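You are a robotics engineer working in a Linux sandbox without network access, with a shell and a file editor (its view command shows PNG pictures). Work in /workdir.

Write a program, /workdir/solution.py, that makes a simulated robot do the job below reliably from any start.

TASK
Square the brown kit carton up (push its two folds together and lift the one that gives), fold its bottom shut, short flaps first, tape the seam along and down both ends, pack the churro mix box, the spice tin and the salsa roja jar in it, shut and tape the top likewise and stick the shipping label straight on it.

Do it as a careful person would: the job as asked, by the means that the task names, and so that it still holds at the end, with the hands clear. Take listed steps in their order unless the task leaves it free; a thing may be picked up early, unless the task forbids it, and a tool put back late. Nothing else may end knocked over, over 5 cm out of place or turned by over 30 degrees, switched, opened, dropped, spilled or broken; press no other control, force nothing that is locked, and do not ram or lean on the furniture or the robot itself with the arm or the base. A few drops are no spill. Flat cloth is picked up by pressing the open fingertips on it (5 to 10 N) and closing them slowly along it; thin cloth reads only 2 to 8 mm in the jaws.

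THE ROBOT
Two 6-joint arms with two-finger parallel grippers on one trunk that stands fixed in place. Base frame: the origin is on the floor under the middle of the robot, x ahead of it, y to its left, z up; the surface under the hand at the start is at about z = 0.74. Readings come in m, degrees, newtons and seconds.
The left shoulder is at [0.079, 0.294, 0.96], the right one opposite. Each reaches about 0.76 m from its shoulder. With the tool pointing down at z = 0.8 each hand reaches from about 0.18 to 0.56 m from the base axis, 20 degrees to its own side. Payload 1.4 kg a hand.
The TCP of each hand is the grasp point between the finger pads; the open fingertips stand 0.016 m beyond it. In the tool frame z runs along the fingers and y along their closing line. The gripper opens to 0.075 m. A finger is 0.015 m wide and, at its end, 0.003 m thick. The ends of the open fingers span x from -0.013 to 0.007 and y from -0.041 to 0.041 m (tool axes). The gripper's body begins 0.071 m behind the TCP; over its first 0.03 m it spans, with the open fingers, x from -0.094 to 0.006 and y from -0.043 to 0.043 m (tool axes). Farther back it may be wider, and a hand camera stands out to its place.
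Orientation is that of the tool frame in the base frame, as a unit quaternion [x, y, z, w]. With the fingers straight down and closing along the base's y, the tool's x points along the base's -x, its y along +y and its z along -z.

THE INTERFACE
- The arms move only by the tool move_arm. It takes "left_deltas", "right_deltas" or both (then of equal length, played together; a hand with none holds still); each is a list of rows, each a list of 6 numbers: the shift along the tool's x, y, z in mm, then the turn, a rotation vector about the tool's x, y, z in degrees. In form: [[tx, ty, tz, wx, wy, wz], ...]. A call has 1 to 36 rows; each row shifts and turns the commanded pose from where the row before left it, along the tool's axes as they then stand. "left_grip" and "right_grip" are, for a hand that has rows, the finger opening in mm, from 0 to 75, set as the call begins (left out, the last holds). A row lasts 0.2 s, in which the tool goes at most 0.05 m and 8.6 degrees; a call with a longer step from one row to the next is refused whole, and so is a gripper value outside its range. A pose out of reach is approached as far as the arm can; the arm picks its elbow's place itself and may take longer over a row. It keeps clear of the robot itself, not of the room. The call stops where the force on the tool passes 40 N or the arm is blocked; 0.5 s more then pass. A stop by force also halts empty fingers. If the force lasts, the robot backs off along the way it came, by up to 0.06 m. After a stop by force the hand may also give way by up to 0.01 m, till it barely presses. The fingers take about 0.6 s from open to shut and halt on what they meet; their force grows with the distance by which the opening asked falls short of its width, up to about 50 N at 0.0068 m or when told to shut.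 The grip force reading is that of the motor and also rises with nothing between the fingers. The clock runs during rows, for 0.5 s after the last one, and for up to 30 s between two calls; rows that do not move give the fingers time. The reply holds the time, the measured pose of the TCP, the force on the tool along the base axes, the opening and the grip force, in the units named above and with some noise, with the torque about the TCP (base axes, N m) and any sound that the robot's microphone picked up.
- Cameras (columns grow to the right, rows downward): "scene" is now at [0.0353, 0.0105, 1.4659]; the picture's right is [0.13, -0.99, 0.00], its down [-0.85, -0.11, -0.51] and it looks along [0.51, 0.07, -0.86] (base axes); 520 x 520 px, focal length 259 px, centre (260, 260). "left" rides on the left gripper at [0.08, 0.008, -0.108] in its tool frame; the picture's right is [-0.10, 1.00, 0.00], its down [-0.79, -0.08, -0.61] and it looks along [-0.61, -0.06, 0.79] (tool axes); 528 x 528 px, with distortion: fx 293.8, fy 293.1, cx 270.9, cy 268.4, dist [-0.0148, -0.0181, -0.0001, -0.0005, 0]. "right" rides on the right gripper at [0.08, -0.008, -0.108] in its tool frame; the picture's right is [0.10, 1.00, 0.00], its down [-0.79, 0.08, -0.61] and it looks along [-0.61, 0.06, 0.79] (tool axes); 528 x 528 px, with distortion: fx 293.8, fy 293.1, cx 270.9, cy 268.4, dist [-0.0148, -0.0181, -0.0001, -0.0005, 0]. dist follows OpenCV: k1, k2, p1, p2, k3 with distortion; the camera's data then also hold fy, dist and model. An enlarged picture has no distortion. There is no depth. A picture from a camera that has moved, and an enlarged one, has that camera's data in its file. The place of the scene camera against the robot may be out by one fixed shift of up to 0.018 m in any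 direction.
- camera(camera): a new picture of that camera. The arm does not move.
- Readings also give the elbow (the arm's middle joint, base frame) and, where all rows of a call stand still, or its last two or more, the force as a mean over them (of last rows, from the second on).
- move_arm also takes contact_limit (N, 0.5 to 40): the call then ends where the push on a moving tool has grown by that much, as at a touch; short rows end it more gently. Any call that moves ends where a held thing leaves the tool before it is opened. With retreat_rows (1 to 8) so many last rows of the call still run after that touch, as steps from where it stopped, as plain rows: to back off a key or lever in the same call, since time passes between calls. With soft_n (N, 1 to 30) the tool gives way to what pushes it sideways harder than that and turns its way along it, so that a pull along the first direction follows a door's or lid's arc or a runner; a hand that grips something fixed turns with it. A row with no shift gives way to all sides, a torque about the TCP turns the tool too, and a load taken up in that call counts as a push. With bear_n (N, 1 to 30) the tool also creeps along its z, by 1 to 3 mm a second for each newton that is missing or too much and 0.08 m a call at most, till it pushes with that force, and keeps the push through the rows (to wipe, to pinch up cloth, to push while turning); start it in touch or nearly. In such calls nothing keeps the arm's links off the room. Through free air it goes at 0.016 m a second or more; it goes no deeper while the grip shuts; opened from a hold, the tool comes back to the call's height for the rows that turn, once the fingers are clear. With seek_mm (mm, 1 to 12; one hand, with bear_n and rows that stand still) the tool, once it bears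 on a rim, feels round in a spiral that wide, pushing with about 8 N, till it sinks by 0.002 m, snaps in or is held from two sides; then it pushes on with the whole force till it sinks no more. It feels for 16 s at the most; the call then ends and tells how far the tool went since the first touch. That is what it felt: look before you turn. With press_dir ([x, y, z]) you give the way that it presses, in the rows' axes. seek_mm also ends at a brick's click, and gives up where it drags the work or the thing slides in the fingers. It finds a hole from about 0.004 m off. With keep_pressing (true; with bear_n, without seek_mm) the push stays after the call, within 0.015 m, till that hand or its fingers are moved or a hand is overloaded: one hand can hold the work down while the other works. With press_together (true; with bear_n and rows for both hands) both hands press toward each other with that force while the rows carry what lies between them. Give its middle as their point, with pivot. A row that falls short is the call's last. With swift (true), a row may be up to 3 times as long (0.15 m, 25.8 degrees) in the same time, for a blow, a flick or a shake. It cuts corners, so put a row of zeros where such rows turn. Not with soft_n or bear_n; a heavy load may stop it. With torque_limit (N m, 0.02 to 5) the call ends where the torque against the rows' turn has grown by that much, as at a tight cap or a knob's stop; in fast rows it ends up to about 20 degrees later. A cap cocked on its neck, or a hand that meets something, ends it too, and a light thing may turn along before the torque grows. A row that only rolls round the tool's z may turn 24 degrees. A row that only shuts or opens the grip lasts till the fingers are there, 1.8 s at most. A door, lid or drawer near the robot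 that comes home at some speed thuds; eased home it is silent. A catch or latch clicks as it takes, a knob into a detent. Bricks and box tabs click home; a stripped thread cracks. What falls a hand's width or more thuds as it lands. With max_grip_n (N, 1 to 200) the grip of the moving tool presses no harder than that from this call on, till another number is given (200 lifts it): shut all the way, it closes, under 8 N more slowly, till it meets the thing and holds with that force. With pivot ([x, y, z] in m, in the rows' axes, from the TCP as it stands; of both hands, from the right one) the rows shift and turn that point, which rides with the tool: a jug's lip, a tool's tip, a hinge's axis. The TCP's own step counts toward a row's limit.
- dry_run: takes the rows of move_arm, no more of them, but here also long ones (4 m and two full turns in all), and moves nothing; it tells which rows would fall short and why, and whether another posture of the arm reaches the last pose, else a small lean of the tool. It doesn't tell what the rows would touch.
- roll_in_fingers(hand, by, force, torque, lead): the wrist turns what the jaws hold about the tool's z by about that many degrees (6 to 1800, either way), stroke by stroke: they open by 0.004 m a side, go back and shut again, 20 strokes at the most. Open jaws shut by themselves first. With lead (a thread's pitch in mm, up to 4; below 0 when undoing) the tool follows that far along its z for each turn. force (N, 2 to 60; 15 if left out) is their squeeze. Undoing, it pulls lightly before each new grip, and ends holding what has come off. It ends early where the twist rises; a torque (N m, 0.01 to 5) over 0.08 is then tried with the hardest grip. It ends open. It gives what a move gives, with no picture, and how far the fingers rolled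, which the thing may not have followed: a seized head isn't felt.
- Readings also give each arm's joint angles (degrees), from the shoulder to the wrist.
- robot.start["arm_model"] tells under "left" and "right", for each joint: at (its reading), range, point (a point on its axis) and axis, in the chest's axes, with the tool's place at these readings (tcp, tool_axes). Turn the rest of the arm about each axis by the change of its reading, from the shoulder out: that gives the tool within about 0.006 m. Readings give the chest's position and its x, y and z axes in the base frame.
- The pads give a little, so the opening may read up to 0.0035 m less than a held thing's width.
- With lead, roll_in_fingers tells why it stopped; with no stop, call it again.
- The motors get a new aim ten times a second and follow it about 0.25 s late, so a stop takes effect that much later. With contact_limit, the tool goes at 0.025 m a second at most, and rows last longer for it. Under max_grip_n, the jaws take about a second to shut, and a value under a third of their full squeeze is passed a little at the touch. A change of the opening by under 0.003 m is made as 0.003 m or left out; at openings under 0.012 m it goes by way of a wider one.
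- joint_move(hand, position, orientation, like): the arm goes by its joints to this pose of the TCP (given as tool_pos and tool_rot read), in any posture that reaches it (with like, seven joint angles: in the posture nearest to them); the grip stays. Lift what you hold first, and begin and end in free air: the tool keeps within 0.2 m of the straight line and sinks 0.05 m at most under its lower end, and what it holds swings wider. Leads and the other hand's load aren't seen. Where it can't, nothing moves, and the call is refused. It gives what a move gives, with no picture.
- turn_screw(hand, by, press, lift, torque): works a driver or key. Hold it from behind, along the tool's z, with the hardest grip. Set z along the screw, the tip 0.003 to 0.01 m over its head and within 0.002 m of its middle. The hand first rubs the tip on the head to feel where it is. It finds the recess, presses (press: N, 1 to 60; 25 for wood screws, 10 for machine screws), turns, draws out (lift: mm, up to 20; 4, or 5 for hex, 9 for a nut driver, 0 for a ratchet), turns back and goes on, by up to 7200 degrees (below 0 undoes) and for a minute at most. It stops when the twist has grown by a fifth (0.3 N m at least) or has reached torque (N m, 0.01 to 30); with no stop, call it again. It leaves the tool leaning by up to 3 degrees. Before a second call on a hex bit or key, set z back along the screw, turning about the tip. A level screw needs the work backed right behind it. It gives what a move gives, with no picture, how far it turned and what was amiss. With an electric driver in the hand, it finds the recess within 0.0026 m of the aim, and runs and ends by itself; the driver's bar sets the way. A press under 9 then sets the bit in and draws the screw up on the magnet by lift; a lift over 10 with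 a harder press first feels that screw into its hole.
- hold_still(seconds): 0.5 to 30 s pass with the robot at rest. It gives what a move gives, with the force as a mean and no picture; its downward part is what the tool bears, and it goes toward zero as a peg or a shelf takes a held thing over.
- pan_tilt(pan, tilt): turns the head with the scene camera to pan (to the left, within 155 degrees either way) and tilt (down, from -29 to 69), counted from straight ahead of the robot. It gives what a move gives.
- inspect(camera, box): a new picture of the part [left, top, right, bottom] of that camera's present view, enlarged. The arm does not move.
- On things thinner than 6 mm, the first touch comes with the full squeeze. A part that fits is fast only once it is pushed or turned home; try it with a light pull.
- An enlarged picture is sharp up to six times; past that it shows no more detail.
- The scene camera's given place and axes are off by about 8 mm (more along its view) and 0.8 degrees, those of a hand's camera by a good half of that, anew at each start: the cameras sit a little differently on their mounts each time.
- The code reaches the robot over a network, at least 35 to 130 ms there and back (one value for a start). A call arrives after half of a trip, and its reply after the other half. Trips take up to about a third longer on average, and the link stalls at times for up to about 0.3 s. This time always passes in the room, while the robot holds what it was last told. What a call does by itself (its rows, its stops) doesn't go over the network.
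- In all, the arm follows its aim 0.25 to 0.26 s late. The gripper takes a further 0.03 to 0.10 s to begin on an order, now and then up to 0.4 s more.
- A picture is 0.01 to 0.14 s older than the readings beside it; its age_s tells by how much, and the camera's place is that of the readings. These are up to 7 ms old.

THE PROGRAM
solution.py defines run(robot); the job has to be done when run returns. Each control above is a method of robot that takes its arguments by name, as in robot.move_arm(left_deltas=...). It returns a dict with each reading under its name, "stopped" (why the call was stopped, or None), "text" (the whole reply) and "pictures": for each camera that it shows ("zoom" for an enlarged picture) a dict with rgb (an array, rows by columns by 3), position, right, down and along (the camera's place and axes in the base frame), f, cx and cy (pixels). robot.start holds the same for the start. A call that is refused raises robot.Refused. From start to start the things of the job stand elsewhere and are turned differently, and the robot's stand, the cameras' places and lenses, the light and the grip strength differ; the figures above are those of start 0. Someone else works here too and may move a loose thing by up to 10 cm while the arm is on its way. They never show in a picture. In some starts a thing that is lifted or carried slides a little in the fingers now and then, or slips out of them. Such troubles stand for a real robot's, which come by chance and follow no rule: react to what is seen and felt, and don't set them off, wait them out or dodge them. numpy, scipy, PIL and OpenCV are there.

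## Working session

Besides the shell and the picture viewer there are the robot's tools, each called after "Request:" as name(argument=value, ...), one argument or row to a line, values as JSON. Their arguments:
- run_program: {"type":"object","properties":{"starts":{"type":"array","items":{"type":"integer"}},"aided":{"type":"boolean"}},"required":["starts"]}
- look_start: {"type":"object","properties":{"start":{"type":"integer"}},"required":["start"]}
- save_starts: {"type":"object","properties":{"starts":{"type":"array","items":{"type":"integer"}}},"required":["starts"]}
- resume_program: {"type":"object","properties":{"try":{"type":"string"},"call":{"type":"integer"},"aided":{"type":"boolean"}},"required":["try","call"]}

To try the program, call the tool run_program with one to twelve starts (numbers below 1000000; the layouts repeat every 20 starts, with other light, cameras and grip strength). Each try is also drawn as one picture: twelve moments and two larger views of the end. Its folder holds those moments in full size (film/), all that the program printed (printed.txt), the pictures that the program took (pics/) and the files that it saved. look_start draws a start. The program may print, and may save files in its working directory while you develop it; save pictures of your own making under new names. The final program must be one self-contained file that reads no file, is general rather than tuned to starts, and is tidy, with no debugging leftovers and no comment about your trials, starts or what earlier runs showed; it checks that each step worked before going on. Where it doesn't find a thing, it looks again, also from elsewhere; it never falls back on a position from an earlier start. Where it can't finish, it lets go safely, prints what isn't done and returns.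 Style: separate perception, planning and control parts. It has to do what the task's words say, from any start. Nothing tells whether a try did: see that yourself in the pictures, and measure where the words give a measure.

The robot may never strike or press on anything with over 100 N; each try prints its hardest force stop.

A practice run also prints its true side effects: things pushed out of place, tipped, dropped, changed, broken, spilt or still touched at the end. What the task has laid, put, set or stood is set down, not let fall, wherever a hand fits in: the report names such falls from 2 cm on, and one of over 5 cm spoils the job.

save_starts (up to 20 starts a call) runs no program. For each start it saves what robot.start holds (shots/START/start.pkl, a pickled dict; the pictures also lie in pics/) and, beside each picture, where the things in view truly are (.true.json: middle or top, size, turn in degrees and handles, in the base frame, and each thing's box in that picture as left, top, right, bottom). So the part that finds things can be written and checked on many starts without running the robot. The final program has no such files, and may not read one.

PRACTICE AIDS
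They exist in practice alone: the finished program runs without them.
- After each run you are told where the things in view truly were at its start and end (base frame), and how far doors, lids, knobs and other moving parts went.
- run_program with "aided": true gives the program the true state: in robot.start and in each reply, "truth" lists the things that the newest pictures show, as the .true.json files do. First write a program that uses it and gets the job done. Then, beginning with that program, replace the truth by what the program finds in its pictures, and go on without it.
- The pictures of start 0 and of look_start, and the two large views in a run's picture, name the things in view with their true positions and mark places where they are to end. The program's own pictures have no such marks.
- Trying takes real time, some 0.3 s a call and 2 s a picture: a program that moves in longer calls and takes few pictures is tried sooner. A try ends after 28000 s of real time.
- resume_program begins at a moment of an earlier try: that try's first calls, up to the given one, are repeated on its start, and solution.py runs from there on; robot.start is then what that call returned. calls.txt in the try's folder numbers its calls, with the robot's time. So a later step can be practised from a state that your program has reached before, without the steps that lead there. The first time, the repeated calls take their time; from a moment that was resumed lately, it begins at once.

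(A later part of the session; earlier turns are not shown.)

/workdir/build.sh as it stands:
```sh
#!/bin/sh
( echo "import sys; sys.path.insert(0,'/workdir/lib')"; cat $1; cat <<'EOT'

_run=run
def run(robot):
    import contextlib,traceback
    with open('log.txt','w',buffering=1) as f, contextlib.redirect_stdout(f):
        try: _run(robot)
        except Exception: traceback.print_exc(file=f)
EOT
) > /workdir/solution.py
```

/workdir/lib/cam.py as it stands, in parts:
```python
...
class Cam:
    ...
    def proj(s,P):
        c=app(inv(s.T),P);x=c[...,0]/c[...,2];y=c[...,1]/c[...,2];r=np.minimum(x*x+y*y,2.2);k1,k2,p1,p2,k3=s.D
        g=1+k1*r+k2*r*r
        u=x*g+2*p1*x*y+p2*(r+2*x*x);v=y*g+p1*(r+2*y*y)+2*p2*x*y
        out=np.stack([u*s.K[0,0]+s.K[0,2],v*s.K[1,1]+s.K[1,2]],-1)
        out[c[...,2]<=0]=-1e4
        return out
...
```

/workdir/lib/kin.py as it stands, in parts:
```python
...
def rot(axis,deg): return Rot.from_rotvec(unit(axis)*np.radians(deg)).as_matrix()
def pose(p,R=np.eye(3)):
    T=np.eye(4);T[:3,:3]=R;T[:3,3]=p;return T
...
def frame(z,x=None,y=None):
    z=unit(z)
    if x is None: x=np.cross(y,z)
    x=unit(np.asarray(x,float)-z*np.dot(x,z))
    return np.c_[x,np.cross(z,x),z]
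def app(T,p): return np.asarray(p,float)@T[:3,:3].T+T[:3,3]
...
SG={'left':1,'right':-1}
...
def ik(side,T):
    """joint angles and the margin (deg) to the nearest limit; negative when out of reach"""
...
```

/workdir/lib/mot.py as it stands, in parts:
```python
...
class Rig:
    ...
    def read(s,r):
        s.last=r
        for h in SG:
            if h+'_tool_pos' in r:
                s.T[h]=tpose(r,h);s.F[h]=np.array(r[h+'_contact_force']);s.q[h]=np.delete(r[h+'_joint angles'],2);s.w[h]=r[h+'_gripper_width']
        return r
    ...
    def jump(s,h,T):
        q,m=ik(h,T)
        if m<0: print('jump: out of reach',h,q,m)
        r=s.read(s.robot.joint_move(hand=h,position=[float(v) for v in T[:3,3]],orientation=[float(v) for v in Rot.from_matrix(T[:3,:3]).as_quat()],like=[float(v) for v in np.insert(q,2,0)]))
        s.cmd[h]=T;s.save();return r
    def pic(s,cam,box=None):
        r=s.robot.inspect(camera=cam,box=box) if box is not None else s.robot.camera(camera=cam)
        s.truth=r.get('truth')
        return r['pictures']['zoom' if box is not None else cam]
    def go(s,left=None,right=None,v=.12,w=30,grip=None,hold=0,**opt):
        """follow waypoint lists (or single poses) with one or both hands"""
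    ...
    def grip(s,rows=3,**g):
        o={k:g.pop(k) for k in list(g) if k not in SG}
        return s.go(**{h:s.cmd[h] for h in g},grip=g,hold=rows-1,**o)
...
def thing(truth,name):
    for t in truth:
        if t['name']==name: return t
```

Request:
resume_program(
  try="014_start17",
  call=39,
  aided=true,
)

```text
start 17: the program ran to its end; ended at 119 s after 22 calls; force stops 0; side effects: none; picture: runs/018_start17/film.png
truly, at the start (base frame, m): brown kit carton middle [0.5, -0.03, 0.742], turned -90.0 degrees; churro mix box middle [0.505, 0.356, 0.759], turned 114.0 degrees; brown kit carton inside top [0.455, -0.03, 0.818], turned -90.0 degrees; spice tin middle [0.481, 0.23, 0.756], turned 21.0 degrees; salsa roja jar middle [0.365, 0.351, 0.76], turned 12.0 degrees; shipping label middle [0.615, 0.225, 0.815], turned -90.0 degrees; brown kit carton front bottom flap middle [0.411, -0.03, 0.742], turned to 0.0 degrees (shut 90.0, open 0.0); brown kit carton left bottom flap middle [0.415, 0.005, 0.748], turned to 0.0 degrees (shut 90.0, open 0.0); brown kit carton back bottom flap middle [0.411, -0.18, 0.751], turned to 0.0 degrees (shut 90.0, open 0.0); brown kit carton right bottom flap middle [0.415, -0.215, 0.744], turned to -0.0 degrees (shut 90.0, open 0.0); brown kit carton left wall middle [0.5, 0.005, 0.748], turned to 2.0 degrees (shut 90.0, open 0.0); brown kit carton back wall middle [0.5, -0.18, 0.751], turned to 178.0 degrees (shut 90.0, open 0.0); label feeder middle [0.641, 0.225, 0.777], turned -90.0 degrees; brown kit carton left top flap middle [0.585, 0.005, 0.748], turned to 0.0 degrees (shut 90.0, open 0.0); brown kit carton front top flap middle [0.589, -0.03, 0.742], turned to 0.0 degrees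 (shut 90.0, open 0.0); brown kit carton back top flap middle [0.589, -0.18, 0.751], turned to 0.0 degrees (shut 90.0, open 0.0)
truly, at the end (base frame, m): brown kit carton middle [0.482, -0.075, 0.742], turned -103.0 degrees; brown kit carton inside top [0.438, -0.064, 0.818], turned -103.0 degrees; salsa roja jar middle [0.365, 0.351, 0.76], turned 12.0 degrees; shipping label middle [0.615, 0.225, 0.815], turned -90.0 degrees; brown kit carton left wall middle [0.503, 0.017, 0.817], turned to 76.6 degrees (shut 90.0, open 0.0); brown kit carton left bottom flap middle [0.421, 0.037, 0.817], turned to 0.3 degrees (shut 90.0, open 0.0); brown kit carton left top flap middle [0.586, -0.003, 0.817], turned to 1.3 degrees (shut 90.0, open 0.0); brown kit carton right wall middle [0.452, -0.2, 0.816], turned to 76.6 degrees (shut 90.0, open 0.0); brown kit carton right top flap middle [0.535, -0.22, 0.816], turned to 0.0 degrees (shut 90.0, open 0.0); brown kit carton right bottom flap middle [0.37, -0.181, 0.816], turned to 0.0 degrees (shut 90.0, open 0.0); brown kit carton front bottom flap middle [0.395, -0.054, 0.743], turned to 1.2 degrees (shut 90.0, open 0.0); brown kit carton front top flap middle [0.568, -0.095, 0.742], turned to 0.1 degrees (shut 90.0, open 0.0); label feeder middle [0.641, 0.225, 0.777], turned -90.0 degrees; brown kit carton back wall middle [0.474, -0.108, 0.891], turned to 103.4 degrees (shut 90.0, open 0.0); brown kit carton back top flap middle [0.56, -0.129, 0.891], turned to 0.0 degrees (shut 90.0, open 0.0); brown kit carton back bottom flap middle [0.387, -0.088, 0.891], turned to 0.0 degrees (shut 90.0, open 0.0)
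truly, parts that move: brown kit carton front bottom flap turns from 90 (shut) to 0 (open) degrees: 0 at the start, 0 to 1.2 on the way, 1.2 at the end; brown kit carton left bottom flap turns from 90 (shut) to 0 (open) degrees: 0 at the start, 0 to 0.3 on the way, 0.3 at the end; brown kit carton back bottom flap turns from 90 (shut) to 0 (open) degrees: 0 at the start, 0 to 0 on the way, 0 at the end; brown kit carton right bottom flap turns from 90 (shut) to 0 (open) degrees: -0 at the start, -0 to -0 on the way, 0 at the end; brown kit carton left wall turns from 90 (shut) to 0 (open) degrees: 2 at the start, 2 to 123.9 on the way, 76.6 at the end; brown kit carton back wall turns from 90 (shut) to 0 (open) degrees: 178 at the start, 56.1 to 178 on the way, 103.4 at the end; brown kit carton left top flap turns from 90 (shut) to 0 (open) degrees: 0 at the start, 0 to 2.4 on the way, 1.3 at the end; brown kit carton front top flap turns from 90 (shut) to 0 (open) degrees: 0 at the start, 0 to 0.1 on the way, 0.1 at the end
```

```bash
cd /workdir; ./lg 160
```

```text
/workdir/runs/018_start17
restored /workdir/runs/014_start17/state.pkl 59.1
touch l=[-135.2    3.8] r=[284.4   8.6] F=0.3,-0.3,2.4 w=0.0059 lw=2.0
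load l=[-105.8    3.7] r=[259.7   8.6] F=-4.1,6.5,3.9 w=0.0056 lw=2.0
lift l=[-104.8    3.7] r=[256.3  39.3] F=-8.2,7.4,-1.0 w=0.0056 lw=2.0
0.042 l=[-104.4    3.5] r=[253.5  46.5] F=-11.2,11.5,0.2 w=0.0055 lw=6.5
  #  C[0.49, -0.06, 0.749] y-100.0 t4 babof=0 batf=0 baw=174 fbof=0 ftf=0 lbof=0 ltf=0 lw=6 rbof=0 rtf=0 rw=6
35 l=[-105.3    3.2] r=[241.6  68.5] F=-8.1,13.9,2.6 w=0.0053 lw=25.0
50 l=[-106.1    3.3] r=[213.4 109.1] F=-7.6,13.6,7.6 w=0.0056 lw=44.7
70 l=[-106.5    3.8] r=[144.6 151.1] F=-4.7,2.9,6.1 w=0.0062 lw=77.7
90 l=[-106.7    3.8] r=[ 92.8 156.6] F=-2.6,1.8,2.6 w=0.0062 lw=97.4
100 l=[-106.7    3.8] r=[ 66.6 151.3] F=-2.5,1.0,2.7 w=0.0062 lw=108.3
110 l=[-108.9    4. ] r=[ 50.3 139.3] F=-3.0,3.7,3.8 w=0.006 lw=122.5
  #  C[0.482, -0.075, 0.749] y-103.0 t4 babof=0 batf=0 baw=58 fbof=1 ftf=0 lbof=0 ltf=2 lw=122 rbof=0 rtf=0 rw=122
held l=[-108.9    4. ] r=[ 48.6 138.7] F=-3.4,3.5,2.3 w=0.006 lw=123.9
100 l=[-111.2    4.1] r=[ 91.4 157.6] F=0.7,-0.7,-0.9 w=0.006 lw=102.6
90 l=[-111.1    4.2] r=[117.9 161.7] F=-0.6,-0.4,-0.7 w=0.006 lw=92.1
80 l=[-111.1    4.2] r=[146.1 162. ] F=0.5,0.0,0.2 w=0.006 lw=80.2
70 l=[-111.1    4.2] r=[172.7 154.2] F=-0.1,-1.0,0.3 w=0.006 lw=76.6
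60 l=[-111.1    4.2] r=[197.7 143.1] F=-0.6,-1.4,0.2 w=0.006 lw=76.6
45 l=[-111.1    4.2] r=[231.4 118.2] F=-1.2,-3.3,0.7 w=0.006 lw=76.6
30 l=[-111.     4.2] r=[256.4  86.2] F=0.1,-2.1,1.6 w=0.006 lw=76.6
  #  C[0.482, -0.075, 0.742] y-103.0 t0 babof=0 batf=0 baw=103 fbof=1 ftf=0 lbof=0 ltf=1 lw=77 rbof=0 rtf=0 rw=77
```

```bash
cd /workdir; tail -22 runs/018_start17/calls.txt | tr '\n' ';'
cat > dev/e8.py <<'EOF'
from mot import *
import time
def run(robot):
    g=Rig(robot);g.pic('scene')
    def geo():
        c=thing(g.truth,'brown kit carton');yaw=np.radians(c['yaw']);e=np.array([np.cos(yaw),np.sin(yaw),0]);a=np.cross(Z,e)
        O=np.array(c['centre']);O[2]=.74;return O,e,a
    def lw():
        for t in g.truth:
            if 'left wall' in t['name']: return t['now']
            if 'back wall' in t['name']: return 180-t['now']
    O,e,a=geo();W=.007
    TIP={'left':np.array([-.003,-.002,.016]),'right':np.array([-.003,W/2+.002,.016])}
    def L(h,s,z,lean=45):
        lean*=SG[h];fw=15 if lean>0 else 0
        d=-Z*np.cos(np.radians(lean))+e*np.sin(np.radians(lean));R=rot(e,fw)@frame(d,x=-a)
        return pose(O+e*s+Z*z-R@TIP[h],R)
    def at(h): p=app(g.T[h],TIP[h])-O;return np.array([p@e,p[2]])
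    def rep(tag): print(f"{tag} t={g.last['clock']} l={at('left')*1e3} r={at('right')*1e3} F={g.F['left']@e:.1f},{g.F['right']@e:.1f},{g.F['right'][2]:.1f} lw={lw()}")
    np.set_printoptions(precision=1)
    def arc(A,r=.15):
        t=np.radians(A);return L('right',.11+r*np.cos(t),.004+r*np.sin(t))
    base=g.cmd.copy();rep('start')
    for n in [1,1,2,4]:
        t0=time.time()
        for i in range(n): g.read(robot.hold_still(seconds=30))
        g.pic('scene');rep(f'held {n} real {time.time()-t0:.0f}')
        g.go(right=[arc(A,.165) for A in (100,85,70,60)],left=L('left',-.112,-.004),v=.1);rep('free')
        g.go(right=[arc(A,.158) for A in (70,85,100)]+[base['right']],left=[L('left',-.112,-.004),base['left']],v=.1);rep('again')
    g.go(right=[arc(A,.165) for A in (100,85,70,60)],left=L('left',-.112,-.004),v=.1);rep('free')
    for i in range(3): g.read(robot.hold_still(seconds=30));g.pic('scene');rep('rest')
EOF
./build.sh dev/e8.py
```

```text
40 62.9 s move_arm;41 64.5 s move_arm;42 66.4 s move_arm;43 67.4 s move_arm;44 67.6 s inspect;45 69.2 s move_arm;46 71.2 s move_arm;47 73.2 s move_arm;48 75.2 s move_arm;49 76.6 s move_arm;50 78.0 s move_arm;51 78.1 s inspect;52 108.7 s hold_still;53 108.8 s camera;54 110.6 s move_arm;55 111.8 s move_arm;56 112.9 s move_arm;57 114.1 s move_arm;58 115.3 s move_arm;59 116.9 s move_arm;60 118.5 s move_arm;61 118.6 s inspect;
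```

Request:
resume_program(
  try="018_start17",
  call=53,
  aided=true,
)

```text
start 17: the program ran to its end; ended at 471 s after 28 calls; force stops 0; side effects: none; picture: runs/019_start17/film.png
truly, at the start (base frame, m): brown kit carton middle [0.5, -0.03, 0.742], turned -90.0 degrees; churro mix box middle [0.505, 0.356, 0.759], turned 114.0 degrees; brown kit carton inside top [0.455, -0.03, 0.818], turned -90.0 degrees; spice tin middle [0.481, 0.23, 0.756], turned 21.0 degrees; salsa roja jar middle [0.365, 0.351, 0.76], turned 12.0 degrees; shipping label middle [0.615, 0.225, 0.815], turned -90.0 degrees; brown kit carton front bottom flap middle [0.411, -0.03, 0.742], turned to 0.0 degrees (shut 90.0, open 0.0); brown kit carton left bottom flap middle [0.415, 0.005, 0.748], turned to 0.0 degrees (shut 90.0, open 0.0); brown kit carton back bottom flap middle [0.411, -0.18, 0.751], turned to 0.0 degrees (shut 90.0, open 0.0); brown kit carton right bottom flap middle [0.415, -0.215, 0.744], turned to -0.0 degrees (shut 90.0, open 0.0); brown kit carton left wall middle [0.5, 0.005, 0.748], turned to 2.0 degrees (shut 90.0, open 0.0); brown kit carton back wall middle [0.5, -0.18, 0.751], turned to 178.0 degrees (shut 90.0, open 0.0); label feeder middle [0.641, 0.225, 0.777], turned -90.0 degrees; brown kit carton left top flap middle [0.585, 0.005, 0.748], turned to 0.0 degrees (shut 90.0, open 0.0); brown kit carton front top flap middle [0.589, -0.03, 0.742], turned to 0.0 degrees (shut 90.0, open 0.0); brown kit carton back top flap middle [0.589, -0.18, 0.751], turned to 0.0 degrees (shut 90.0, open 0.0)
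truly, at the end (base frame, m): brown kit carton middle [0.475, -0.08, 0.742], turned -108.0 degrees; brown kit carton inside top [0.432, -0.066, 0.818], turned -108.0 degrees; shipping label middle [0.615, 0.225, 0.815], turned -90.0 degrees; brown kit carton left wall middle [0.509, 0.024, 0.819], turned to 88.2 degrees (shut 90.0, open 0.0); brown kit carton right wall middle [0.439, -0.188, 0.819], turned to 88.2 degrees (shut 90.0, open 0.0); brown kit carton left bottom flap middle [0.428, 0.05, 0.819], turned to 0.3 degrees (shut 90.0, open 0.0); brown kit carton left top flap middle [0.589, -0.003, 0.819], turned to 1.3 degrees (shut 90.0, open 0.0); brown kit carton right top flap middle [0.52, -0.215, 0.818], turned to 0.0 degrees (shut 90.0, open 0.0); brown kit carton right bottom flap middle [0.358, -0.162, 0.818], turned to 0.0 degrees (shut 90.0, open 0.0); brown kit carton front bottom flap middle [0.39, -0.052, 0.742], turned to 1.1 degrees (shut 90.0, open 0.0); brown kit carton front top flap middle [0.559, -0.108, 0.742], turned to 0.1 degrees (shut 90.0, open 0.0); brown kit carton back wall middle [0.473, -0.084, 0.895], turned to 91.8 degrees (shut 90.0, open 0.0); brown kit carton back top flap middle [0.558, -0.112, 0.895], turned to 0.0 degrees (shut 90.0, open 0.0); brown kit carton back bottom flap middle [0.389, -0.057, 0.895], turned to 0.0 degrees (shut 90.0, open 0.0); label feeder middle [0.641, 0.225, 0.777], turned -90.0 degrees; red tape gun middle [0.516, -0.556, 0.769], turned 3.0 degrees
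truly, parts that move: brown kit carton front bottom flap turns from 90 (shut) to 0 (open) degrees: 0 at the start, 0 to 1.2 on the way, 1.1 at the end; brown kit carton left bottom flap turns from 90 (shut) to 0 (open) degrees: 0 at the start, 0 to 0.3 on the way, 0.3 at the end; brown kit carton back bottom flap turns from 90 (shut) to 0 (open) degrees: 0 at the start, 0 to 0 on the way, 0 at the end; brown kit carton right bottom flap turns from 90 (shut) to 0 (open) degrees: -0 at the start, -0 to -0 on the way, 0 at the end; brown kit carton left wall turns from 90 (shut) to 0 (open) degrees: 2 at the start, 2 to 132.1 on the way, 88.2 at the end; brown kit carton back wall turns from 90 (shut) to 0 (open) degrees: 178 at the start, 47.9 to 178 on the way, 91.8 at the end; brown kit carton left top flap turns from 90 (shut) to 0 (open) degrees: 0 at the start, 0 to 2.4 on the way, 1.3 at the end; brown kit carton front top flap turns from 90 (shut) to 0 (open) degrees: 0 at the start, 0 to 0.2 on the way, 0.1 at the end
```

```bash
cd /workdir; ./lg 160
```

```text
/workdir/runs/019_start17
NOT restored
start t=108.8 l=[-126.1    4. ] r=[ 31.6 138.8] F=-4.6,3.6,2.8 lw=124.0
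held 1 real 161 t=139.5 l=[-126.2    4. ] r=[ 31.  138.1] F=-3.6,3.0,3.0 lw=124.9
free t=142.4 l=[-111.7    4.2] r=[185.8 139.2] F=-4.2,-0.9,0.5 lw=77.8
again t=145.2 l=[-117.9    4.1] r=[ 40.  130.5] F=-0.8,6.1,1.9 lw=129.8
held 1 real 126 t=175.8 l=[-118.3    4.1] r=[ 38.8 130.8] F=-1.6,5.8,1.6 lw=130.2
free t=178.7 l=[-112.6    4.4] r=[187.  140.1] F=-3.1,-0.8,-0.1 lw=85.4
again t=181.5 l=[-121.1    4.4] r=[ 35.9 128.8] F=-2.3,5.4,0.8 lw=131.8
held 2 real 373 t=242.7 l=[-121.2    4.1] r=[ 34.5 128.5] F=-2.8,5.6,0.2 lw=132.1
free t=245.6 l=[-111.1    4.6] r=[187.5 140.3] F=-4.4,-0.5,0.3 lw=88.2
again t=248.4 l=[-119.8    4.5] r=[ 37.6 129.5] F=-1.7,4.4,0.4 lw=130.3
held 4 real 741 t=370.7 l=[-120.5    4.3] r=[ 36.1 129. ] F=-2.6,3.6,1.4 lw=131.5
free t=373.6 l=[-112.3    4.3] r=[186.  141.6] F=-4.0,-1.8,0.4 lw=88.2
again t=376.4 l=[-120.2    4. ] r=[ 36.4 129.3] F=-3.1,6.2,1.2 lw=130.9
free t=379.2 l=[-111.1    4.3] r=[186.4 140.6] F=-5.1,-0.6,0.0 lw=88.2
rest t=409.8 l=[-109.7    4.6] r=[186.8 140. ] F=-3.8,0.4,-0.7 lw=88.2
rest t=440.5 l=[-109.2    4.6] r=[186.9 139.7] F=-3.4,0.6,0.3 lw=88.2
rest t=471.2 l=[-108.7    4.5] r=[187.  139.6] F=-2.7,0.4,0.0 lw=88.2
```

```bash
cd /workdir
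for d in runs/01[3-9]*; do echo $d $(stat -c '%w' $d | cut -c12-19) $(stat -c '%y' $d/calls.txt | cut -c12-19) $(stat -c '%w' $d/state.pkl | cut -c12-19) $(stat -c '%y' $d/state.pkl | cut -c12-19) $(tail -1 $d/calls.txt); done; ps aux --sort=-%cpu | head -5; nproc; tail -3 runs/019_start17/calls.txt
```

```text
runs/013_start17 16:50:16 00:00:00 16:50:25 16:57:26 92 130.8 s camera
runs/014_start17 17:00:50 00:00:00 17:00:58 17:03:01 56 79.0 s inspect
runs/015_start17 17:14:38 00:00:00 17:14:45 17:23:35 149 177.8 s camera
runs/016_start17 17:25:37 00:00:00 17:26:13 17:33:58 145 180.7 s camera
runs/017_start17 17:35:25 00:00:00 17:35:37 17:38:32 71 100.9 s move_arm
runs/018_start17 17:41:55 00:00:00 17:42:07 17:47:30 61 118.6 s inspect
runs/019_start17 17:49:11 00:00:00 17:56:39 18:19:29 81 471.3 s camera
USER       PID %CPU %MEM    VSZ   RSS TTY      STAT START   TIME COMMAND
agent     2691  4.3  0.0   5512  2804 ?        S    18:31   0:00 bash /dev/fd/3
root         1  0.2  0.3  64780 12764 ?        S<Ll 14:55   0:29 /process_api --firecracker-init --addr 0.0.0.0:2024 --max-ws-buffer-size 32768 --block-local-connections --log-vsock-port 5002 --control-vsock-port 5001 --listen-vsock-port 2024 --tcp-readiness-only --auth-required
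root      2007  0.0  0.0      0     0 ?        I    17:04   0:00 [kworker/0:1-events]
2
79 440.6 s camera
80 471.2 s hold_still
81 471.3 s camera
```

```bash
cd /workdir; cat > dev/s1.py <<'EOF'
from mot import *
from cam import *
def down(p,yaw,fw=0):
    d=rot(Z,yaw)@X;return pose(p,rot(np.cross(d,Z),fw)@frame(-Z,x=-d))
def views(s):
    m=np.array([1,s,1])
    return [down(m*[.30,.28,1.0],-20*s,0),down(m*[.28,.08,1.0],0,0),down(m*[.45,.28,.96],-70*s,0),down(m*[.42,.05,.98],35*s,10),
      down(m*[.33,.45,.97],-45*s,0),pose(m*[.40,.10,.90],frame([0,-s,-1],x=-X)),pose(m*[.52,.2,.98],frame([1,0,-.3],x=s*Y)),down(m*[.30,.28,1.0],-20*s,0)]
def run(robot):
    g=Rig(robot);out=[]
    def keep(tag,p,h=None):
        d=dict(p);d['rgb']=cv2.imencode('.png',p['rgb'])[1];out.append(dict(tag=tag,pic=d,h=h,q=dict(g.q),T=dict(g.T),F=dict(g.F),truth=g.truth))
    park=lambda h: g.jump(h,down([.2,.55*SG[h],1.0],0))
    for h in SG: park(h)
    p=g.pic('scene');keep('scene',p);c=Cam(p)
    for x,y in [(.42,.25),(.42,-.1),(.42,-.45)]:
        P=np.array([[x+i*.26,y+j*.21,.76] for i in (-1,1) for j in (-1,1)]);uv=c.proj(P);lo=np.clip(uv.min(0),0,480);hi=np.clip(uv.max(0),40,520)
        keep('zoom',g.pic('scene',[int(v) for v in (*lo,*hi)]))
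    for h in SG:
        for T in views(SG[h]):
            try: g.jump(h,T)
            except robot.Refused as e: print(e);continue
            keep('hand',g.pic(h),h)
        g.grip(**{h:0},rows=4);keep('shut',g.pic(h),h);park(h)
    pickle.dump(out,open('survey.pkl','wb'))
EOF
./build.sh dev/s1.py; python - <<'EOF'
import sys;sys.path.insert(0,'dev');sys.path.insert(0,'lib')
from s1 import *
for h in SG:
    for T in views(SG[h]): q,m=ik(h,T);print(h,q.round(),round(m))
EOF
```

```text
left [  7.   3.  97.  80.  90. -13.] 8
left [40. 16. 82. 82. 90. 40.] 6
left [  9.  31.  69.  80.  90. -61.] 8
left [33. 42. 46. 88. 99. 68.] 0
left [-22.  11.  94.  74.  90. -67.] 14
left [12. 29. 99. 41. 46. 17.] 44
left [ 26.  12. 133. -37. 114. -82.] 36
left [  7.   3.  97.  80.  90. -13.] 8
right [  7.   3.  97.  80.  90. -13.] 8
right [40. 16. 82. 82. 90. 40.] 6
right [  9.  31.  69.  80.  90. -61.] 8
right [33. 42. 46. 88. 99. 68.] 0
right [-22.  11.  94.  74.  90. -67.] 14
right [12. 29. 99. 41. 46. 17.] 44
right [ 26.  12. 133. -37. 114. -82.] 36
right [  7.   3.  97.  80.  90. -13.] 8
```

```bash
cd /workdir; sed -i 's/35\*s,10)/35*s,16)/' dev/s1.py; ./build.sh dev/s1.py
```

```text
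(no output)
```

Request:
run_program(
  starts=[0,1,2,3,4,5,6,7,8,9,10,11],
  aided=true,
)

```text
start 0: the program ran to its end; ended at 34 s after 44 calls; force stops 0; side effects: none; picture: runs/020_start0/film.png
truly, at the start (base frame, m): brown kit carton middle [0.371, -0.08, 0.742], turned -73.0 degrees; churro mix box middle [0.433, 0.207, 0.759], turned 23.0 degrees; brown kit carton inside top [0.328, -0.093, 0.818], turned -73.0 degrees; spice tin middle [0.299, 0.126, 0.756], turned 25.0 degrees; salsa roja jar middle [0.494, 0.386, 0.76], turned -111.0 degrees; shipping label middle [0.582, 0.175, 0.815], turned -97.0 degrees; brown kit carton left bottom flap middle [0.28, -0.071, 0.748], turned to 0.0 degrees (shut 90.0, open 0.0); brown kit carton left wall middle [0.361, -0.047, 0.748], turned to 2.0 degrees (shut 90.0, open 0.0); brown kit carton front bottom flap middle [0.286, -0.106, 0.742], turned to 0.0 degrees (shut 90.0, open 0.0); brown kit carton left top flap middle [0.442, -0.022, 0.748], turned to 0.0 degrees (shut 90.0, open 0.0); brown kit carton front top flap middle [0.456, -0.055, 0.742], turned to 0.0 degrees (shut 90.0, open 0.0); brown kit carton back wall middle [0.414, -0.224, 0.751], turned to 178.0 degrees (shut 90.0, open 0.0); brown kit carton back bottom flap middle [0.329, -0.249, 0.751], turned to 0.0 degrees (shut 90.0, open 0.0); brown kit carton back top flap middle [0.499, -0.198, 0.751], turned to 0.0 degrees (shut 90.0, open 0.0); label feeder middle [0.608, 0.171, 0.777], turned -97.0 degrees; red tape gun middle [0.436, -0.404, 0.769], turned 0.0 degrees
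truly, at the end (base frame, m): brown kit carton middle [0.371, -0.08, 0.742], turned -73.0 degrees; churro mix box middle [0.433, 0.207, 0.759], turned 23.0 degrees; brown kit carton inside top [0.328, -0.093, 0.818], turned -73.0 degrees; spice tin middle [0.299, 0.126, 0.756], turned 25.0 degrees; salsa roja jar middle [0.494, 0.386, 0.76], turned -111.0 degrees; shipping label middle [0.582, 0.175, 0.815], turned -97.0 degrees; folded teal t-shirt middle [0.426, 0.788, 0.791], turned -90.0 degrees; red tape gun middle [0.436, -0.404, 0.769], turned 0.0 degrees; folded teal t-shirt middle [0.428, 0.795, 0.771], turned -89.0 degrees; brown kit carton right bottom flap middle [0.343, -0.282, 0.744], turned to -0.0 degrees (shut 90.0, open 0.0); folded teal t-shirt middle [0.416, 0.789, 0.75], turned -91.0 degrees; brown kit carton back bottom flap middle [0.329, -0.249, 0.751], turned to 0.0 degrees (shut 90.0, open 0.0)
truly, parts that move: brown kit carton left bottom flap turns from 90 (shut) to 0 (open) degrees: 0 at the start, 0 to 0 on the way, 0 at the end; brown kit carton left wall turns from 90 (shut) to 0 (open) degrees: 2 at the start, 2 to 2 on the way, 2 at the end; brown kit carton front bottom flap turns from 90 (shut) to 0 (open) degrees: 0 at the start, 0 to 0 on the way, 0 at the end; brown kit carton left top flap turns from 90 (shut) to 0 (open) degrees: 0 at the start, 0 to 0 on the way, 0 at the end; brown kit carton front top flap turns from 90 (shut) to 0 (open) degrees: 0 at the start, 0 to 0 on the way, 0 at the end; brown kit carton back wall turns from 90 (shut) to 0 (open) degrees: 178 at the start, 178 to 178 on the way, 178 at the end; brown kit carton back bottom flap turns from 90 (shut) to 0 (open) degrees: 0 at the start, 0 to 0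 on the way, 0 at the end; brown kit carton back top flap turns from 90 (shut) to 0 (open) degrees: 0 at the start, 0 to 0 on the way, 0 at the end

start 1: the program ran to its end; ended at 37 s after 44 calls; force stops 0; side effects: none; picture: runs/020_start1/film.png
truly, at the start (base frame, m): brown kit carton middle [0.501, -0.141, 0.742], turned -88.0 degrees; churro mix box middle [0.502, 0.069, 0.759], turned 76.0 degrees; brown kit carton inside top [0.456, -0.143, 0.818], turned -88.0 degrees; spice tin middle [0.408, 0.051, 0.756], turned -102.0 degrees; salsa roja jar middle [0.453, 0.182, 0.76], turned 157.0 degrees; shipping label middle [0.615, 0.09, 0.815], turned -77.0 degrees; brown kit carton left bottom flap middle [0.415, -0.11, 0.748], turned to 0.0 degrees (shut 90.0, open 0.0); brown kit carton front bottom flap middle [0.412, -0.145, 0.742], turned to 0.0 degrees (shut 90.0, open 0.0); brown kit carton back bottom flap middle [0.418, -0.295, 0.751], turned to 0.0 degrees (shut 90.0, open 0.0); brown kit carton left wall middle [0.5, -0.106, 0.748], turned to 2.0 degrees (shut 90.0, open 0.0); brown kit carton back wall middle [0.507, -0.291, 0.751], turned to 178.0 degrees (shut 90.0, open 0.0); brown kit carton left top flap middle [0.584, -0.103, 0.748], turned to 0.0 degrees (shut 90.0, open 0.0); brown kit carton front top flap middle [0.59, -0.138, 0.742], turned to 0.0 degrees (shut 90.0, open 0.0); brown kit carton back top flap middle [0.596, -0.287, 0.751], turned to 0.0 degrees (shut 90.0, open 0.0); folded teal t-shirt middle [0.526, 0.688, 0.791], turned -90.0 degrees; folded teal t-shirt middle [0.528, 0.695, 0.771], turned -89.0 degrees
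truly, at the end (base frame, m): brown kit carton middle [0.501, -0.141, 0.742], turned -88.0 degrees; churro mix box middle [0.502, 0.069, 0.759], turned 76.0 degrees; brown kit carton inside top [0.456, -0.143, 0.818], turned -88.0 degrees; spice tin middle [0.408, 0.051, 0.756], turned -102.0 degrees; salsa roja jar middle [0.453, 0.182, 0.76], turned 157.0 degrees; shipping label middle [0.615, 0.09, 0.815], turned -77.0 degrees; brown kit carton right bottom flap middle [0.423, -0.329, 0.744], turned to -0.0 degrees (shut 90.0, open 0.0); folded teal t-shirt middle [0.526, 0.688, 0.791], turned -90.0 degrees; brown kit carton back bottom flap middle [0.418, -0.295, 0.751], turned to 0.0 degrees (shut 90.0, open 0.0); folded teal t-shirt middle [0.528, 0.695, 0.771], turned -89.0 degrees; folded teal t-shirt middle [0.516, 0.689, 0.75], turned -91.0 degrees
truly, parts that move: brown kit carton left bottom flap turns from 90 (shut) to 0 (open) degrees: 0 at the start, 0 to 0 on the way, 0 at the end; brown kit carton front bottom flap turns from 90 (shut) to 0 (open) degrees: 0 at the start, 0 to 0 on the way, 0 at the end; brown kit carton back bottom flap turns from 90 (shut) to 0 (open) degrees: 0 at the start, 0 to 0 on the way, 0 at the end; brown kit carton left wall turns from 90 (shut) to 0 (open) degrees: 2 at the start, 2 to 2 on the way, 2 at the end; brown kit carton back wall turns from 90 (shut) to 0 (open) degrees: 178 at the start, 178 to 178 on the way, 178 at the end; brown kit carton left top flap turns from 90 (shut) to 0 (open) degrees: 0 at the start, 0 to 0 on the way, 0 at the end; brown kit carton front top flap turns from 90 (shut) to 0 (open) degrees: 0 at the start, 0 to 0 on the way, 0 at the end; brown kit carton back top flap turns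 from 90 (shut) to 0 (open) degrees: 0 at the start, 0 to 0 on the way, 0 at the end

start 2: the program ran to its end; ended at 33 s after 44 calls; force stops 0; side effects: none; picture: runs/020_start2/film.png
truly, at the start (base frame, m): brown kit carton middle [0.5, -0.18, 0.742], turned -90.0 degrees; churro mix box middle [0.492, 0.045, 0.759], turned -94.0 degrees; brown kit carton inside top [0.455, -0.18, 0.818], turned -90.0 degrees; spice tin middle [0.384, 0.017, 0.756], turned -20.0 degrees; salsa roja jar middle [0.474, 0.177, 0.76], turned 121.0 degrees; shipping label middle [0.615, 0.075, 0.815], turned -90.0 degrees; brown kit carton left bottom flap middle [0.415, -0.145, 0.748], turned to 0.0 degrees (shut 90.0, open 0.0); brown kit carton front bottom flap middle [0.411, -0.18, 0.742], turned to 0.0 degrees (shut 90.0, open 0.0); brown kit carton left wall middle [0.5, -0.145, 0.748], turned to 2.0 degrees (shut 90.0, open 0.0); brown kit carton back bottom flap middle [0.411, -0.33, 0.751], turned to 0.0 degrees (shut 90.0, open 0.0); brown kit carton back wall middle [0.5, -0.33, 0.751], turned to 178.0 degrees (shut 90.0, open 0.0); brown kit carton left top flap middle [0.585, -0.145, 0.748], turned to 0.0 degrees (shut 90.0, open 0.0); brown kit carton front top flap middle [0.589, -0.18, 0.742], turned to 0.0 degrees (shut 90.0, open 0.0); folded teal t-shirt middle [0.526, 0.638, 0.791], turned -90.0 degrees; folded teal t-shirt middle [0.528, 0.645, 0.771], turned -89.0 degrees; folded teal t-shirt middle [0.516, 0.639, 0.75], turned -91.0 degrees
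truly, at the end (base frame, m): brown kit carton middle [0.5, -0.18, 0.742], turned -90.0 degrees; churro mix box middle [0.492, 0.045, 0.759], turned -94.0 degrees; brown kit carton inside top [0.455, -0.18, 0.818], turned -90.0 degrees; spice tin middle [0.384, 0.017, 0.756], turned -20.0 degrees; salsa roja jar middle [0.474, 0.177, 0.76], turned 121.0 degrees; shipping label middle [0.615, 0.075, 0.815], turned -90.0 degrees; brown kit carton right bottom flap middle [0.415, -0.365, 0.744], turned to -0.0 degrees (shut 90.0, open 0.0); folded teal t-shirt middle [0.526, 0.638, 0.791], turned -90.0 degrees; brown kit carton back bottom flap middle [0.411, -0.33, 0.751], turned to 0.0 degrees (shut 90.0, open 0.0); folded teal t-shirt middle [0.528, 0.645, 0.771], turned -89.0 degrees; folded teal t-shirt middle [0.516, 0.639, 0.75], turned -91.0 degrees; red tape gun middle [0.529, -0.591, 0.769], turned 10.0 degrees
truly, parts that move: brown kit carton left bottom flap turns from 90 (shut) to 0 (open) degrees: 0 at the start, 0 to 0 on the way, 0 at the end; brown kit carton front bottom flap turns from 90 (shut) to 0 (open) degrees: 0 at the start, 0 to 0 on the way, 0 at the end; brown kit carton left wall turns from 90 (shut) to 0 (open) degrees: 2 at the start, 2 to 2 on the way, 2 at the end; brown kit carton back bottom flap turns from 90 (shut) to 0 (open) degrees: 0 at the start, 0 to 0 on the way, 0 at the end; brown kit carton back wall turns from 90 (shut) to 0 (open) degrees: 178 at the start, 178 to 178 on the way, 178 at the end; brown kit carton left top flap turns from 90 (shut) to 0 (open) degrees: 0 at the start, 0 to 0 on the way, 0 at the end; brown kit carton front top flap turns from 90 (shut) to 0 (open) degrees: 0 at the start, 0 to 0 on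 the way, 0 at the end; brown kit carton back top flap turns from 90 (shut) to 0 (open) degrees: 0 at the start, 0 to 0 on the way, 0 at the end

start 3: the program ran to its end; ended at 35 s after 44 calls; force stops 0; side effects: none; picture: runs/020_start3/film.png
truly, at the start (base frame, m): brown kit carton middle [0.384, -0.143, 0.742], turned -61.0 degrees; churro mix box middle [0.39, 0.071, 0.759], turned -128.0 degrees; brown kit carton inside top [0.345, -0.165, 0.818], turned -61.0 degrees; spice tin middle [0.27, 0.038, 0.756], turned 11.0 degrees; salsa roja jar middle [0.428, 0.231, 0.76], turned -170.0 degrees; shipping label middle [0.536, 0.081, 0.815], turned -70.0 degrees; brown kit carton left bottom flap middle [0.293, -0.153, 0.748], turned to 0.0 degrees (shut 90.0, open 0.0); brown kit carton left wall middle [0.367, -0.112, 0.748], turned to 2.0 degrees (shut 90.0, open 0.0); brown kit carton front bottom flap middle [0.307, -0.186, 0.742], turned to 0.0 degrees (shut 90.0, open 0.0); brown kit carton left top flap middle [0.442, -0.071, 0.748], turned to 0.0 degrees (shut 90.0, open 0.0); brown kit carton front top flap middle [0.462, -0.1, 0.742], turned to 0.0 degrees (shut 90.0, open 0.0); brown kit carton back bottom flap middle [0.379, -0.317, 0.751], turned to 0.0 degrees (shut 90.0, open 0.0); brown kit carton back wall middle [0.457, -0.274, 0.751], turned to 178.0 degrees (shut 90.0, open 0.0); label feeder middle [0.56, 0.09, 0.777], turned -70.0 degrees; brown kit carton back top flap middle [0.535, -0.231, 0.751], turned to 0.0 degrees (shut 90.0, open 0.0)
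truly, at the end (base frame, m): brown kit carton middle [0.384, -0.143, 0.742], turned -61.0 degrees; churro mix box middle [0.39, 0.071, 0.759], turned -128.0 degrees; brown kit carton inside top [0.345, -0.165, 0.818], turned -61.0 degrees; spice tin middle [0.27, 0.038, 0.756], turned 11.0 degrees; salsa roja jar middle [0.428, 0.231, 0.76], turned -170.0 degrees; shipping label middle [0.536, 0.081, 0.815], turned -70.0 degrees; folded teal t-shirt middle [0.426, 0.638, 0.791], turned -90.0 degrees; folded teal t-shirt middle [0.428, 0.645, 0.771], turned -89.0 degrees; folded teal t-shirt middle [0.416, 0.639, 0.75], turned -91.0 degrees; red tape gun middle [0.464, -0.604, 0.769], turned -14.0 degrees; brown kit carton right bottom flap middle [0.4, -0.346, 0.744], turned to -0.0 degrees (shut 90.0, open 0.0); brown kit carton back bottom flap middle [0.379, -0.317, 0.751], turned to 0.0 degrees (shut 90.0, open 0.0); brown kit carton back wall middle [0.457, -0.274, 0.751], turned to 178.0 degrees (shut 90.0, open 0.0); brown kit carton front bottom flap middle [0.307, -0.186, 0.742], turned to 0.0 degrees (shut 90.0, open 0.0)
truly, parts that move: brown kit carton left bottom flap turns from 90 (shut) to 0 (open) degrees: 0 at the start, 0 to 0 on the way, 0 at the end; brown kit carton left wall turns from 90 (shut) to 0 (open) degrees: 2 at the start, 2 to 2 on the way, 2 at the end; brown kit carton front bottom flap turns from 90 (shut) to 0 (open) degrees: 0 at the start, 0 to 0 on the way, 0 at the end; brown kit carton left top flap turns from 90 (shut) to 0 (open) degrees: 0 at the start, 0 to 0 on the way, 0 at the end; brown kit carton front top flap turns from 90 (shut) to 0 (open) degrees: 0 at the start, 0 to 0 on the way, 0 at the end; brown kit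 carton back bottom flap turns from 90 (shut) to 0 (open) degrees: 0 at the start, 0 to 0 on the way, 0 at the end; brown kit carton back wall turns from 90 (shut) to 0 (open) degrees: 178 at the start, 178 to 178 on the way, 178 at the end; brown kit carton back top flap turns from 90 (shut) to 0 (open) degrees: 0 at the start, 0 to 0 on the way, 0 at the end

start 4: the program ran to its end; ended at 34 s after 44 calls; force stops 0; side effects: none; picture: runs/020_start4/film.png
truly, at the start (base frame, m): brown kit carton middle [0.335, -0.075, 0.742], turned -74.0 degrees; churro mix box middle [0.459, 0.3, 0.759], turned 69.0 degrees; brown kit carton inside top [0.292, -0.087, 0.818], turned -74.0 degrees; spice tin middle [0.391, 0.173, 0.756], turned -23.0 degrees; salsa roja jar middle [0.324, 0.335, 0.76], turned -56.0 degrees; shipping label middle [0.581, 0.188, 0.815], turned -97.0 degrees; brown kit carton left bottom flap middle [0.244, -0.064, 0.748], turned to 0.0 degrees (shut 90.0, open 0.0); brown kit carton left wall middle [0.325, -0.041, 0.748], turned to 2.0 degrees (shut 90.0, open 0.0); brown kit carton front bottom flap middle [0.249, -0.099, 0.742], turned to 0.0 degrees (shut 90.0, open 0.0); brown kit carton left top flap middle [0.407, -0.018, 0.748], turned to 0.0 degrees (shut 90.0, open 0.0); brown kit carton front top flap middle [0.42, -0.051, 0.742], turned to 0.0 degrees (shut 90.0, open 0.0); brown kit carton back bottom flap middle [0.29, -0.244, 0.751], turned to 0.0 degrees (shut 90.0, open 0.0); brown kit carton back wall middle [0.376, -0.219, 0.751], turned to 178.0 degrees (shut 90.0, open 0.0); folded teal t-shirt middle [0.426, 0.788, 0.791], turned -90.0 degrees; brown kit carton back top flap middle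 [0.461, -0.195, 0.751], turned to 0.0 degrees (shut 90.0, open 0.0); folded teal t-shirt middle [0.428, 0.795, 0.771], turned -89.0 degrees
truly, at the end (base frame, m): brown kit carton middle [0.335, -0.075, 0.742], turned -74.0 degrees; churro mix box middle [0.459, 0.3, 0.759], turned 69.0 degrees; brown kit carton inside top [0.292, -0.087, 0.818], turned -74.0 degrees; spice tin middle [0.391, 0.173, 0.756], turned -23.0 degrees; salsa roja jar middle [0.324, 0.335, 0.76], turned -56.0 degrees; shipping label middle [0.581, 0.188, 0.815], turned -97.0 degrees; red tape gun middle [0.45, -0.471, 0.769], turned 24.0 degrees; folded teal t-shirt middle [0.426, 0.788, 0.791], turned -90.0 degrees; brown kit carton right bottom flap middle [0.304, -0.276, 0.744], turned to -0.0 degrees (shut 90.0, open 0.0); folded teal t-shirt middle [0.428, 0.795, 0.771], turned -89.0 degrees; brown kit carton back bottom flap middle [0.29, -0.244, 0.751], turned to 0.0 degrees (shut 90.0, open 0.0); folded teal t-shirt middle [0.416, 0.789, 0.75], turned -91.0 degrees; brown kit carton right wall middle [0.385, -0.253, 0.744], turned to 2.0 degrees (shut 90.0, open 0.0); brown kit carton back wall middle [0.376, -0.219, 0.751], turned to 178.0 degrees (shut 90.0, open 0.0)
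truly, parts that move: brown kit carton left bottom flap turns from 90 (shut) to 0 (open) degrees: 0 at the start, 0 to 0 on the way, 0 at the end; brown kit carton left wall turns from 90 (shut) to 0 (open) degrees: 2 at the start, 2 to 2 on the way, 2 at the end; brown kit carton front bottom flap turns from 90 (shut) to 0 (open) degrees: 0 at the start, 0 to 0 on the way, 0 at the end; brown kit carton left top flap turns from 90 (shut) to 0 (open) degrees: 0 at the start, 0 to 0 on the way, 0 at the end; brown kit carton front top flap turns from 90 (shut) to 0 (open) degrees: 0 at the start, 0 to 0 on the way, 0 at the end; brown kit carton back bottom flap turns from 90 (shut) to 0 (open) degrees: 0 at the start, 0 to 0 on the way, 0 at the end; brown kit carton back wall turns from 90 (shut) to 0 (open) degrees: 178 at the start, 178 to 178 on the way, 178 at the end; brown kit carton back top flap turns from 90 (shut) to 0 (open) degrees: 0 at the start, 0 to 0 on the way, 0 at the end

start 5: the program ran to its end; ended at 34 s after 44 calls; force stops 0; side effects: none; picture: runs/020_start5/film.png
truly, at the start (base frame, m): brown kit carton middle [0.519, -0.215, 0.742], turned -65.0 degrees; churro mix box middle [0.548, 0.012, 0.759], turned -87.0 degrees; brown kit carton inside top [0.479, -0.234, 0.818], turned -65.0 degrees; spice tin middle [0.464, 0.018, 0.756], turned 96.0 degrees; salsa roja jar middle [0.495, 0.112, 0.76], turned -10.0 degrees; shipping label middle [0.707, 0.005, 0.815], turned -63.0 degrees; brown kit carton left bottom flap middle [0.427, -0.22, 0.748], turned to 0.0 degrees (shut 90.0, open 0.0); brown kit carton front bottom flap middle [0.439, -0.253, 0.742], turned to 0.0 degrees (shut 90.0, open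 0.0); brown kit carton left wall middle [0.504, -0.184, 0.748], turned to 2.0 degrees (shut 90.0, open 0.0); brown kit carton back bottom flap middle [0.503, -0.389, 0.751], turned to 0.0 degrees (shut 90.0, open 0.0); brown kit carton back wall middle [0.583, -0.351, 0.751], turned to 178.0 degrees (shut 90.0, open 0.0); folded teal t-shirt middle [0.576, 0.588, 0.791], turned -90.0 degrees; brown kit carton left top flap middle [0.581, -0.147, 0.748], turned to 0.0 degrees (shut 90.0, open 0.0); folded teal t-shirt middle [0.578, 0.595, 0.771], turned -89.0 degrees; brown kit carton front top flap middle [0.599, -0.177, 0.742], turned to 0.0 degrees (shut 90.0, open 0.0); folded teal t-shirt middle [0.566, 0.589, 0.75], turned -91.0 degrees
truly, at the end (base frame, m): brown kit carton middle [0.519, -0.215, 0.742], turned -65.0 degrees; churro mix box middle [0.548, 0.012, 0.759], turned -87.0 degrees; brown kit carton inside top [0.479, -0.234, 0.818], turned -65.0 degrees; spice tin middle [0.464, 0.018, 0.756], turned 96.0 degrees; salsa roja jar middle [0.495, 0.112, 0.76], turned -10.0 degrees; shipping label middle [0.707, 0.005, 0.815], turned -63.0 degrees; folded teal t-shirt middle [0.576, 0.588, 0.791], turned -90.0 degrees; brown kit carton back bottom flap middle [0.503, -0.389, 0.751], turned to 0.0 degrees (shut 90.0, open 0.0); brown kit carton right bottom flap middle [0.521, -0.419, 0.744], turned to -0.0 degrees (shut 90.0, open 0.0); folded teal t-shirt middle [0.578, 0.595, 0.771], turned -89.0 degrees; folded teal t-shirt middle [0.566, 0.589, 0.75], turned -91.0 degrees
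truly, parts that move: brown kit carton left bottom flap turns from 90 (shut) to 0 (open) degrees: 0 at the start, 0 to 0 on the way, 0 at the end; brown kit carton front bottom flap turns from 90 (shut) to 0 (open) degrees: 0 at the start, 0 to 0 on the way, 0 at the end; brown kit carton left wall turns from 90 (shut) to 0 (open) degrees: 2 at the start, 2 to 2 on the way, 2 at the end; brown kit carton back bottom flap turns from 90 (shut) to 0 (open) degrees: 0 at the start, 0 to 0 on the way, 0 at the end; brown kit carton back wall turns from 90 (shut) to 0 (open) degrees: 178 at the start, 178 to 178 on the way, 178 at the end; brown kit carton left top flap turns from 90 (shut) to 0 (open) degrees: 0 at the start, 0 to 0 on the way, 0 at the end; brown kit carton front top flap turns from 90 (shut) to 0 (open) degrees: 0 at the start, 0 to 0 on the way, 0 at the end; brown kit carton back top flap turns from 90 (shut) to 0 (open) degrees: 0 at the start, 0 to 0 on the way, 0 at the end

start 6: the program ran to its end; ended at 33 s after 44 calls; force stops 0; side effects: none; picture: runs/020_start6/film.png
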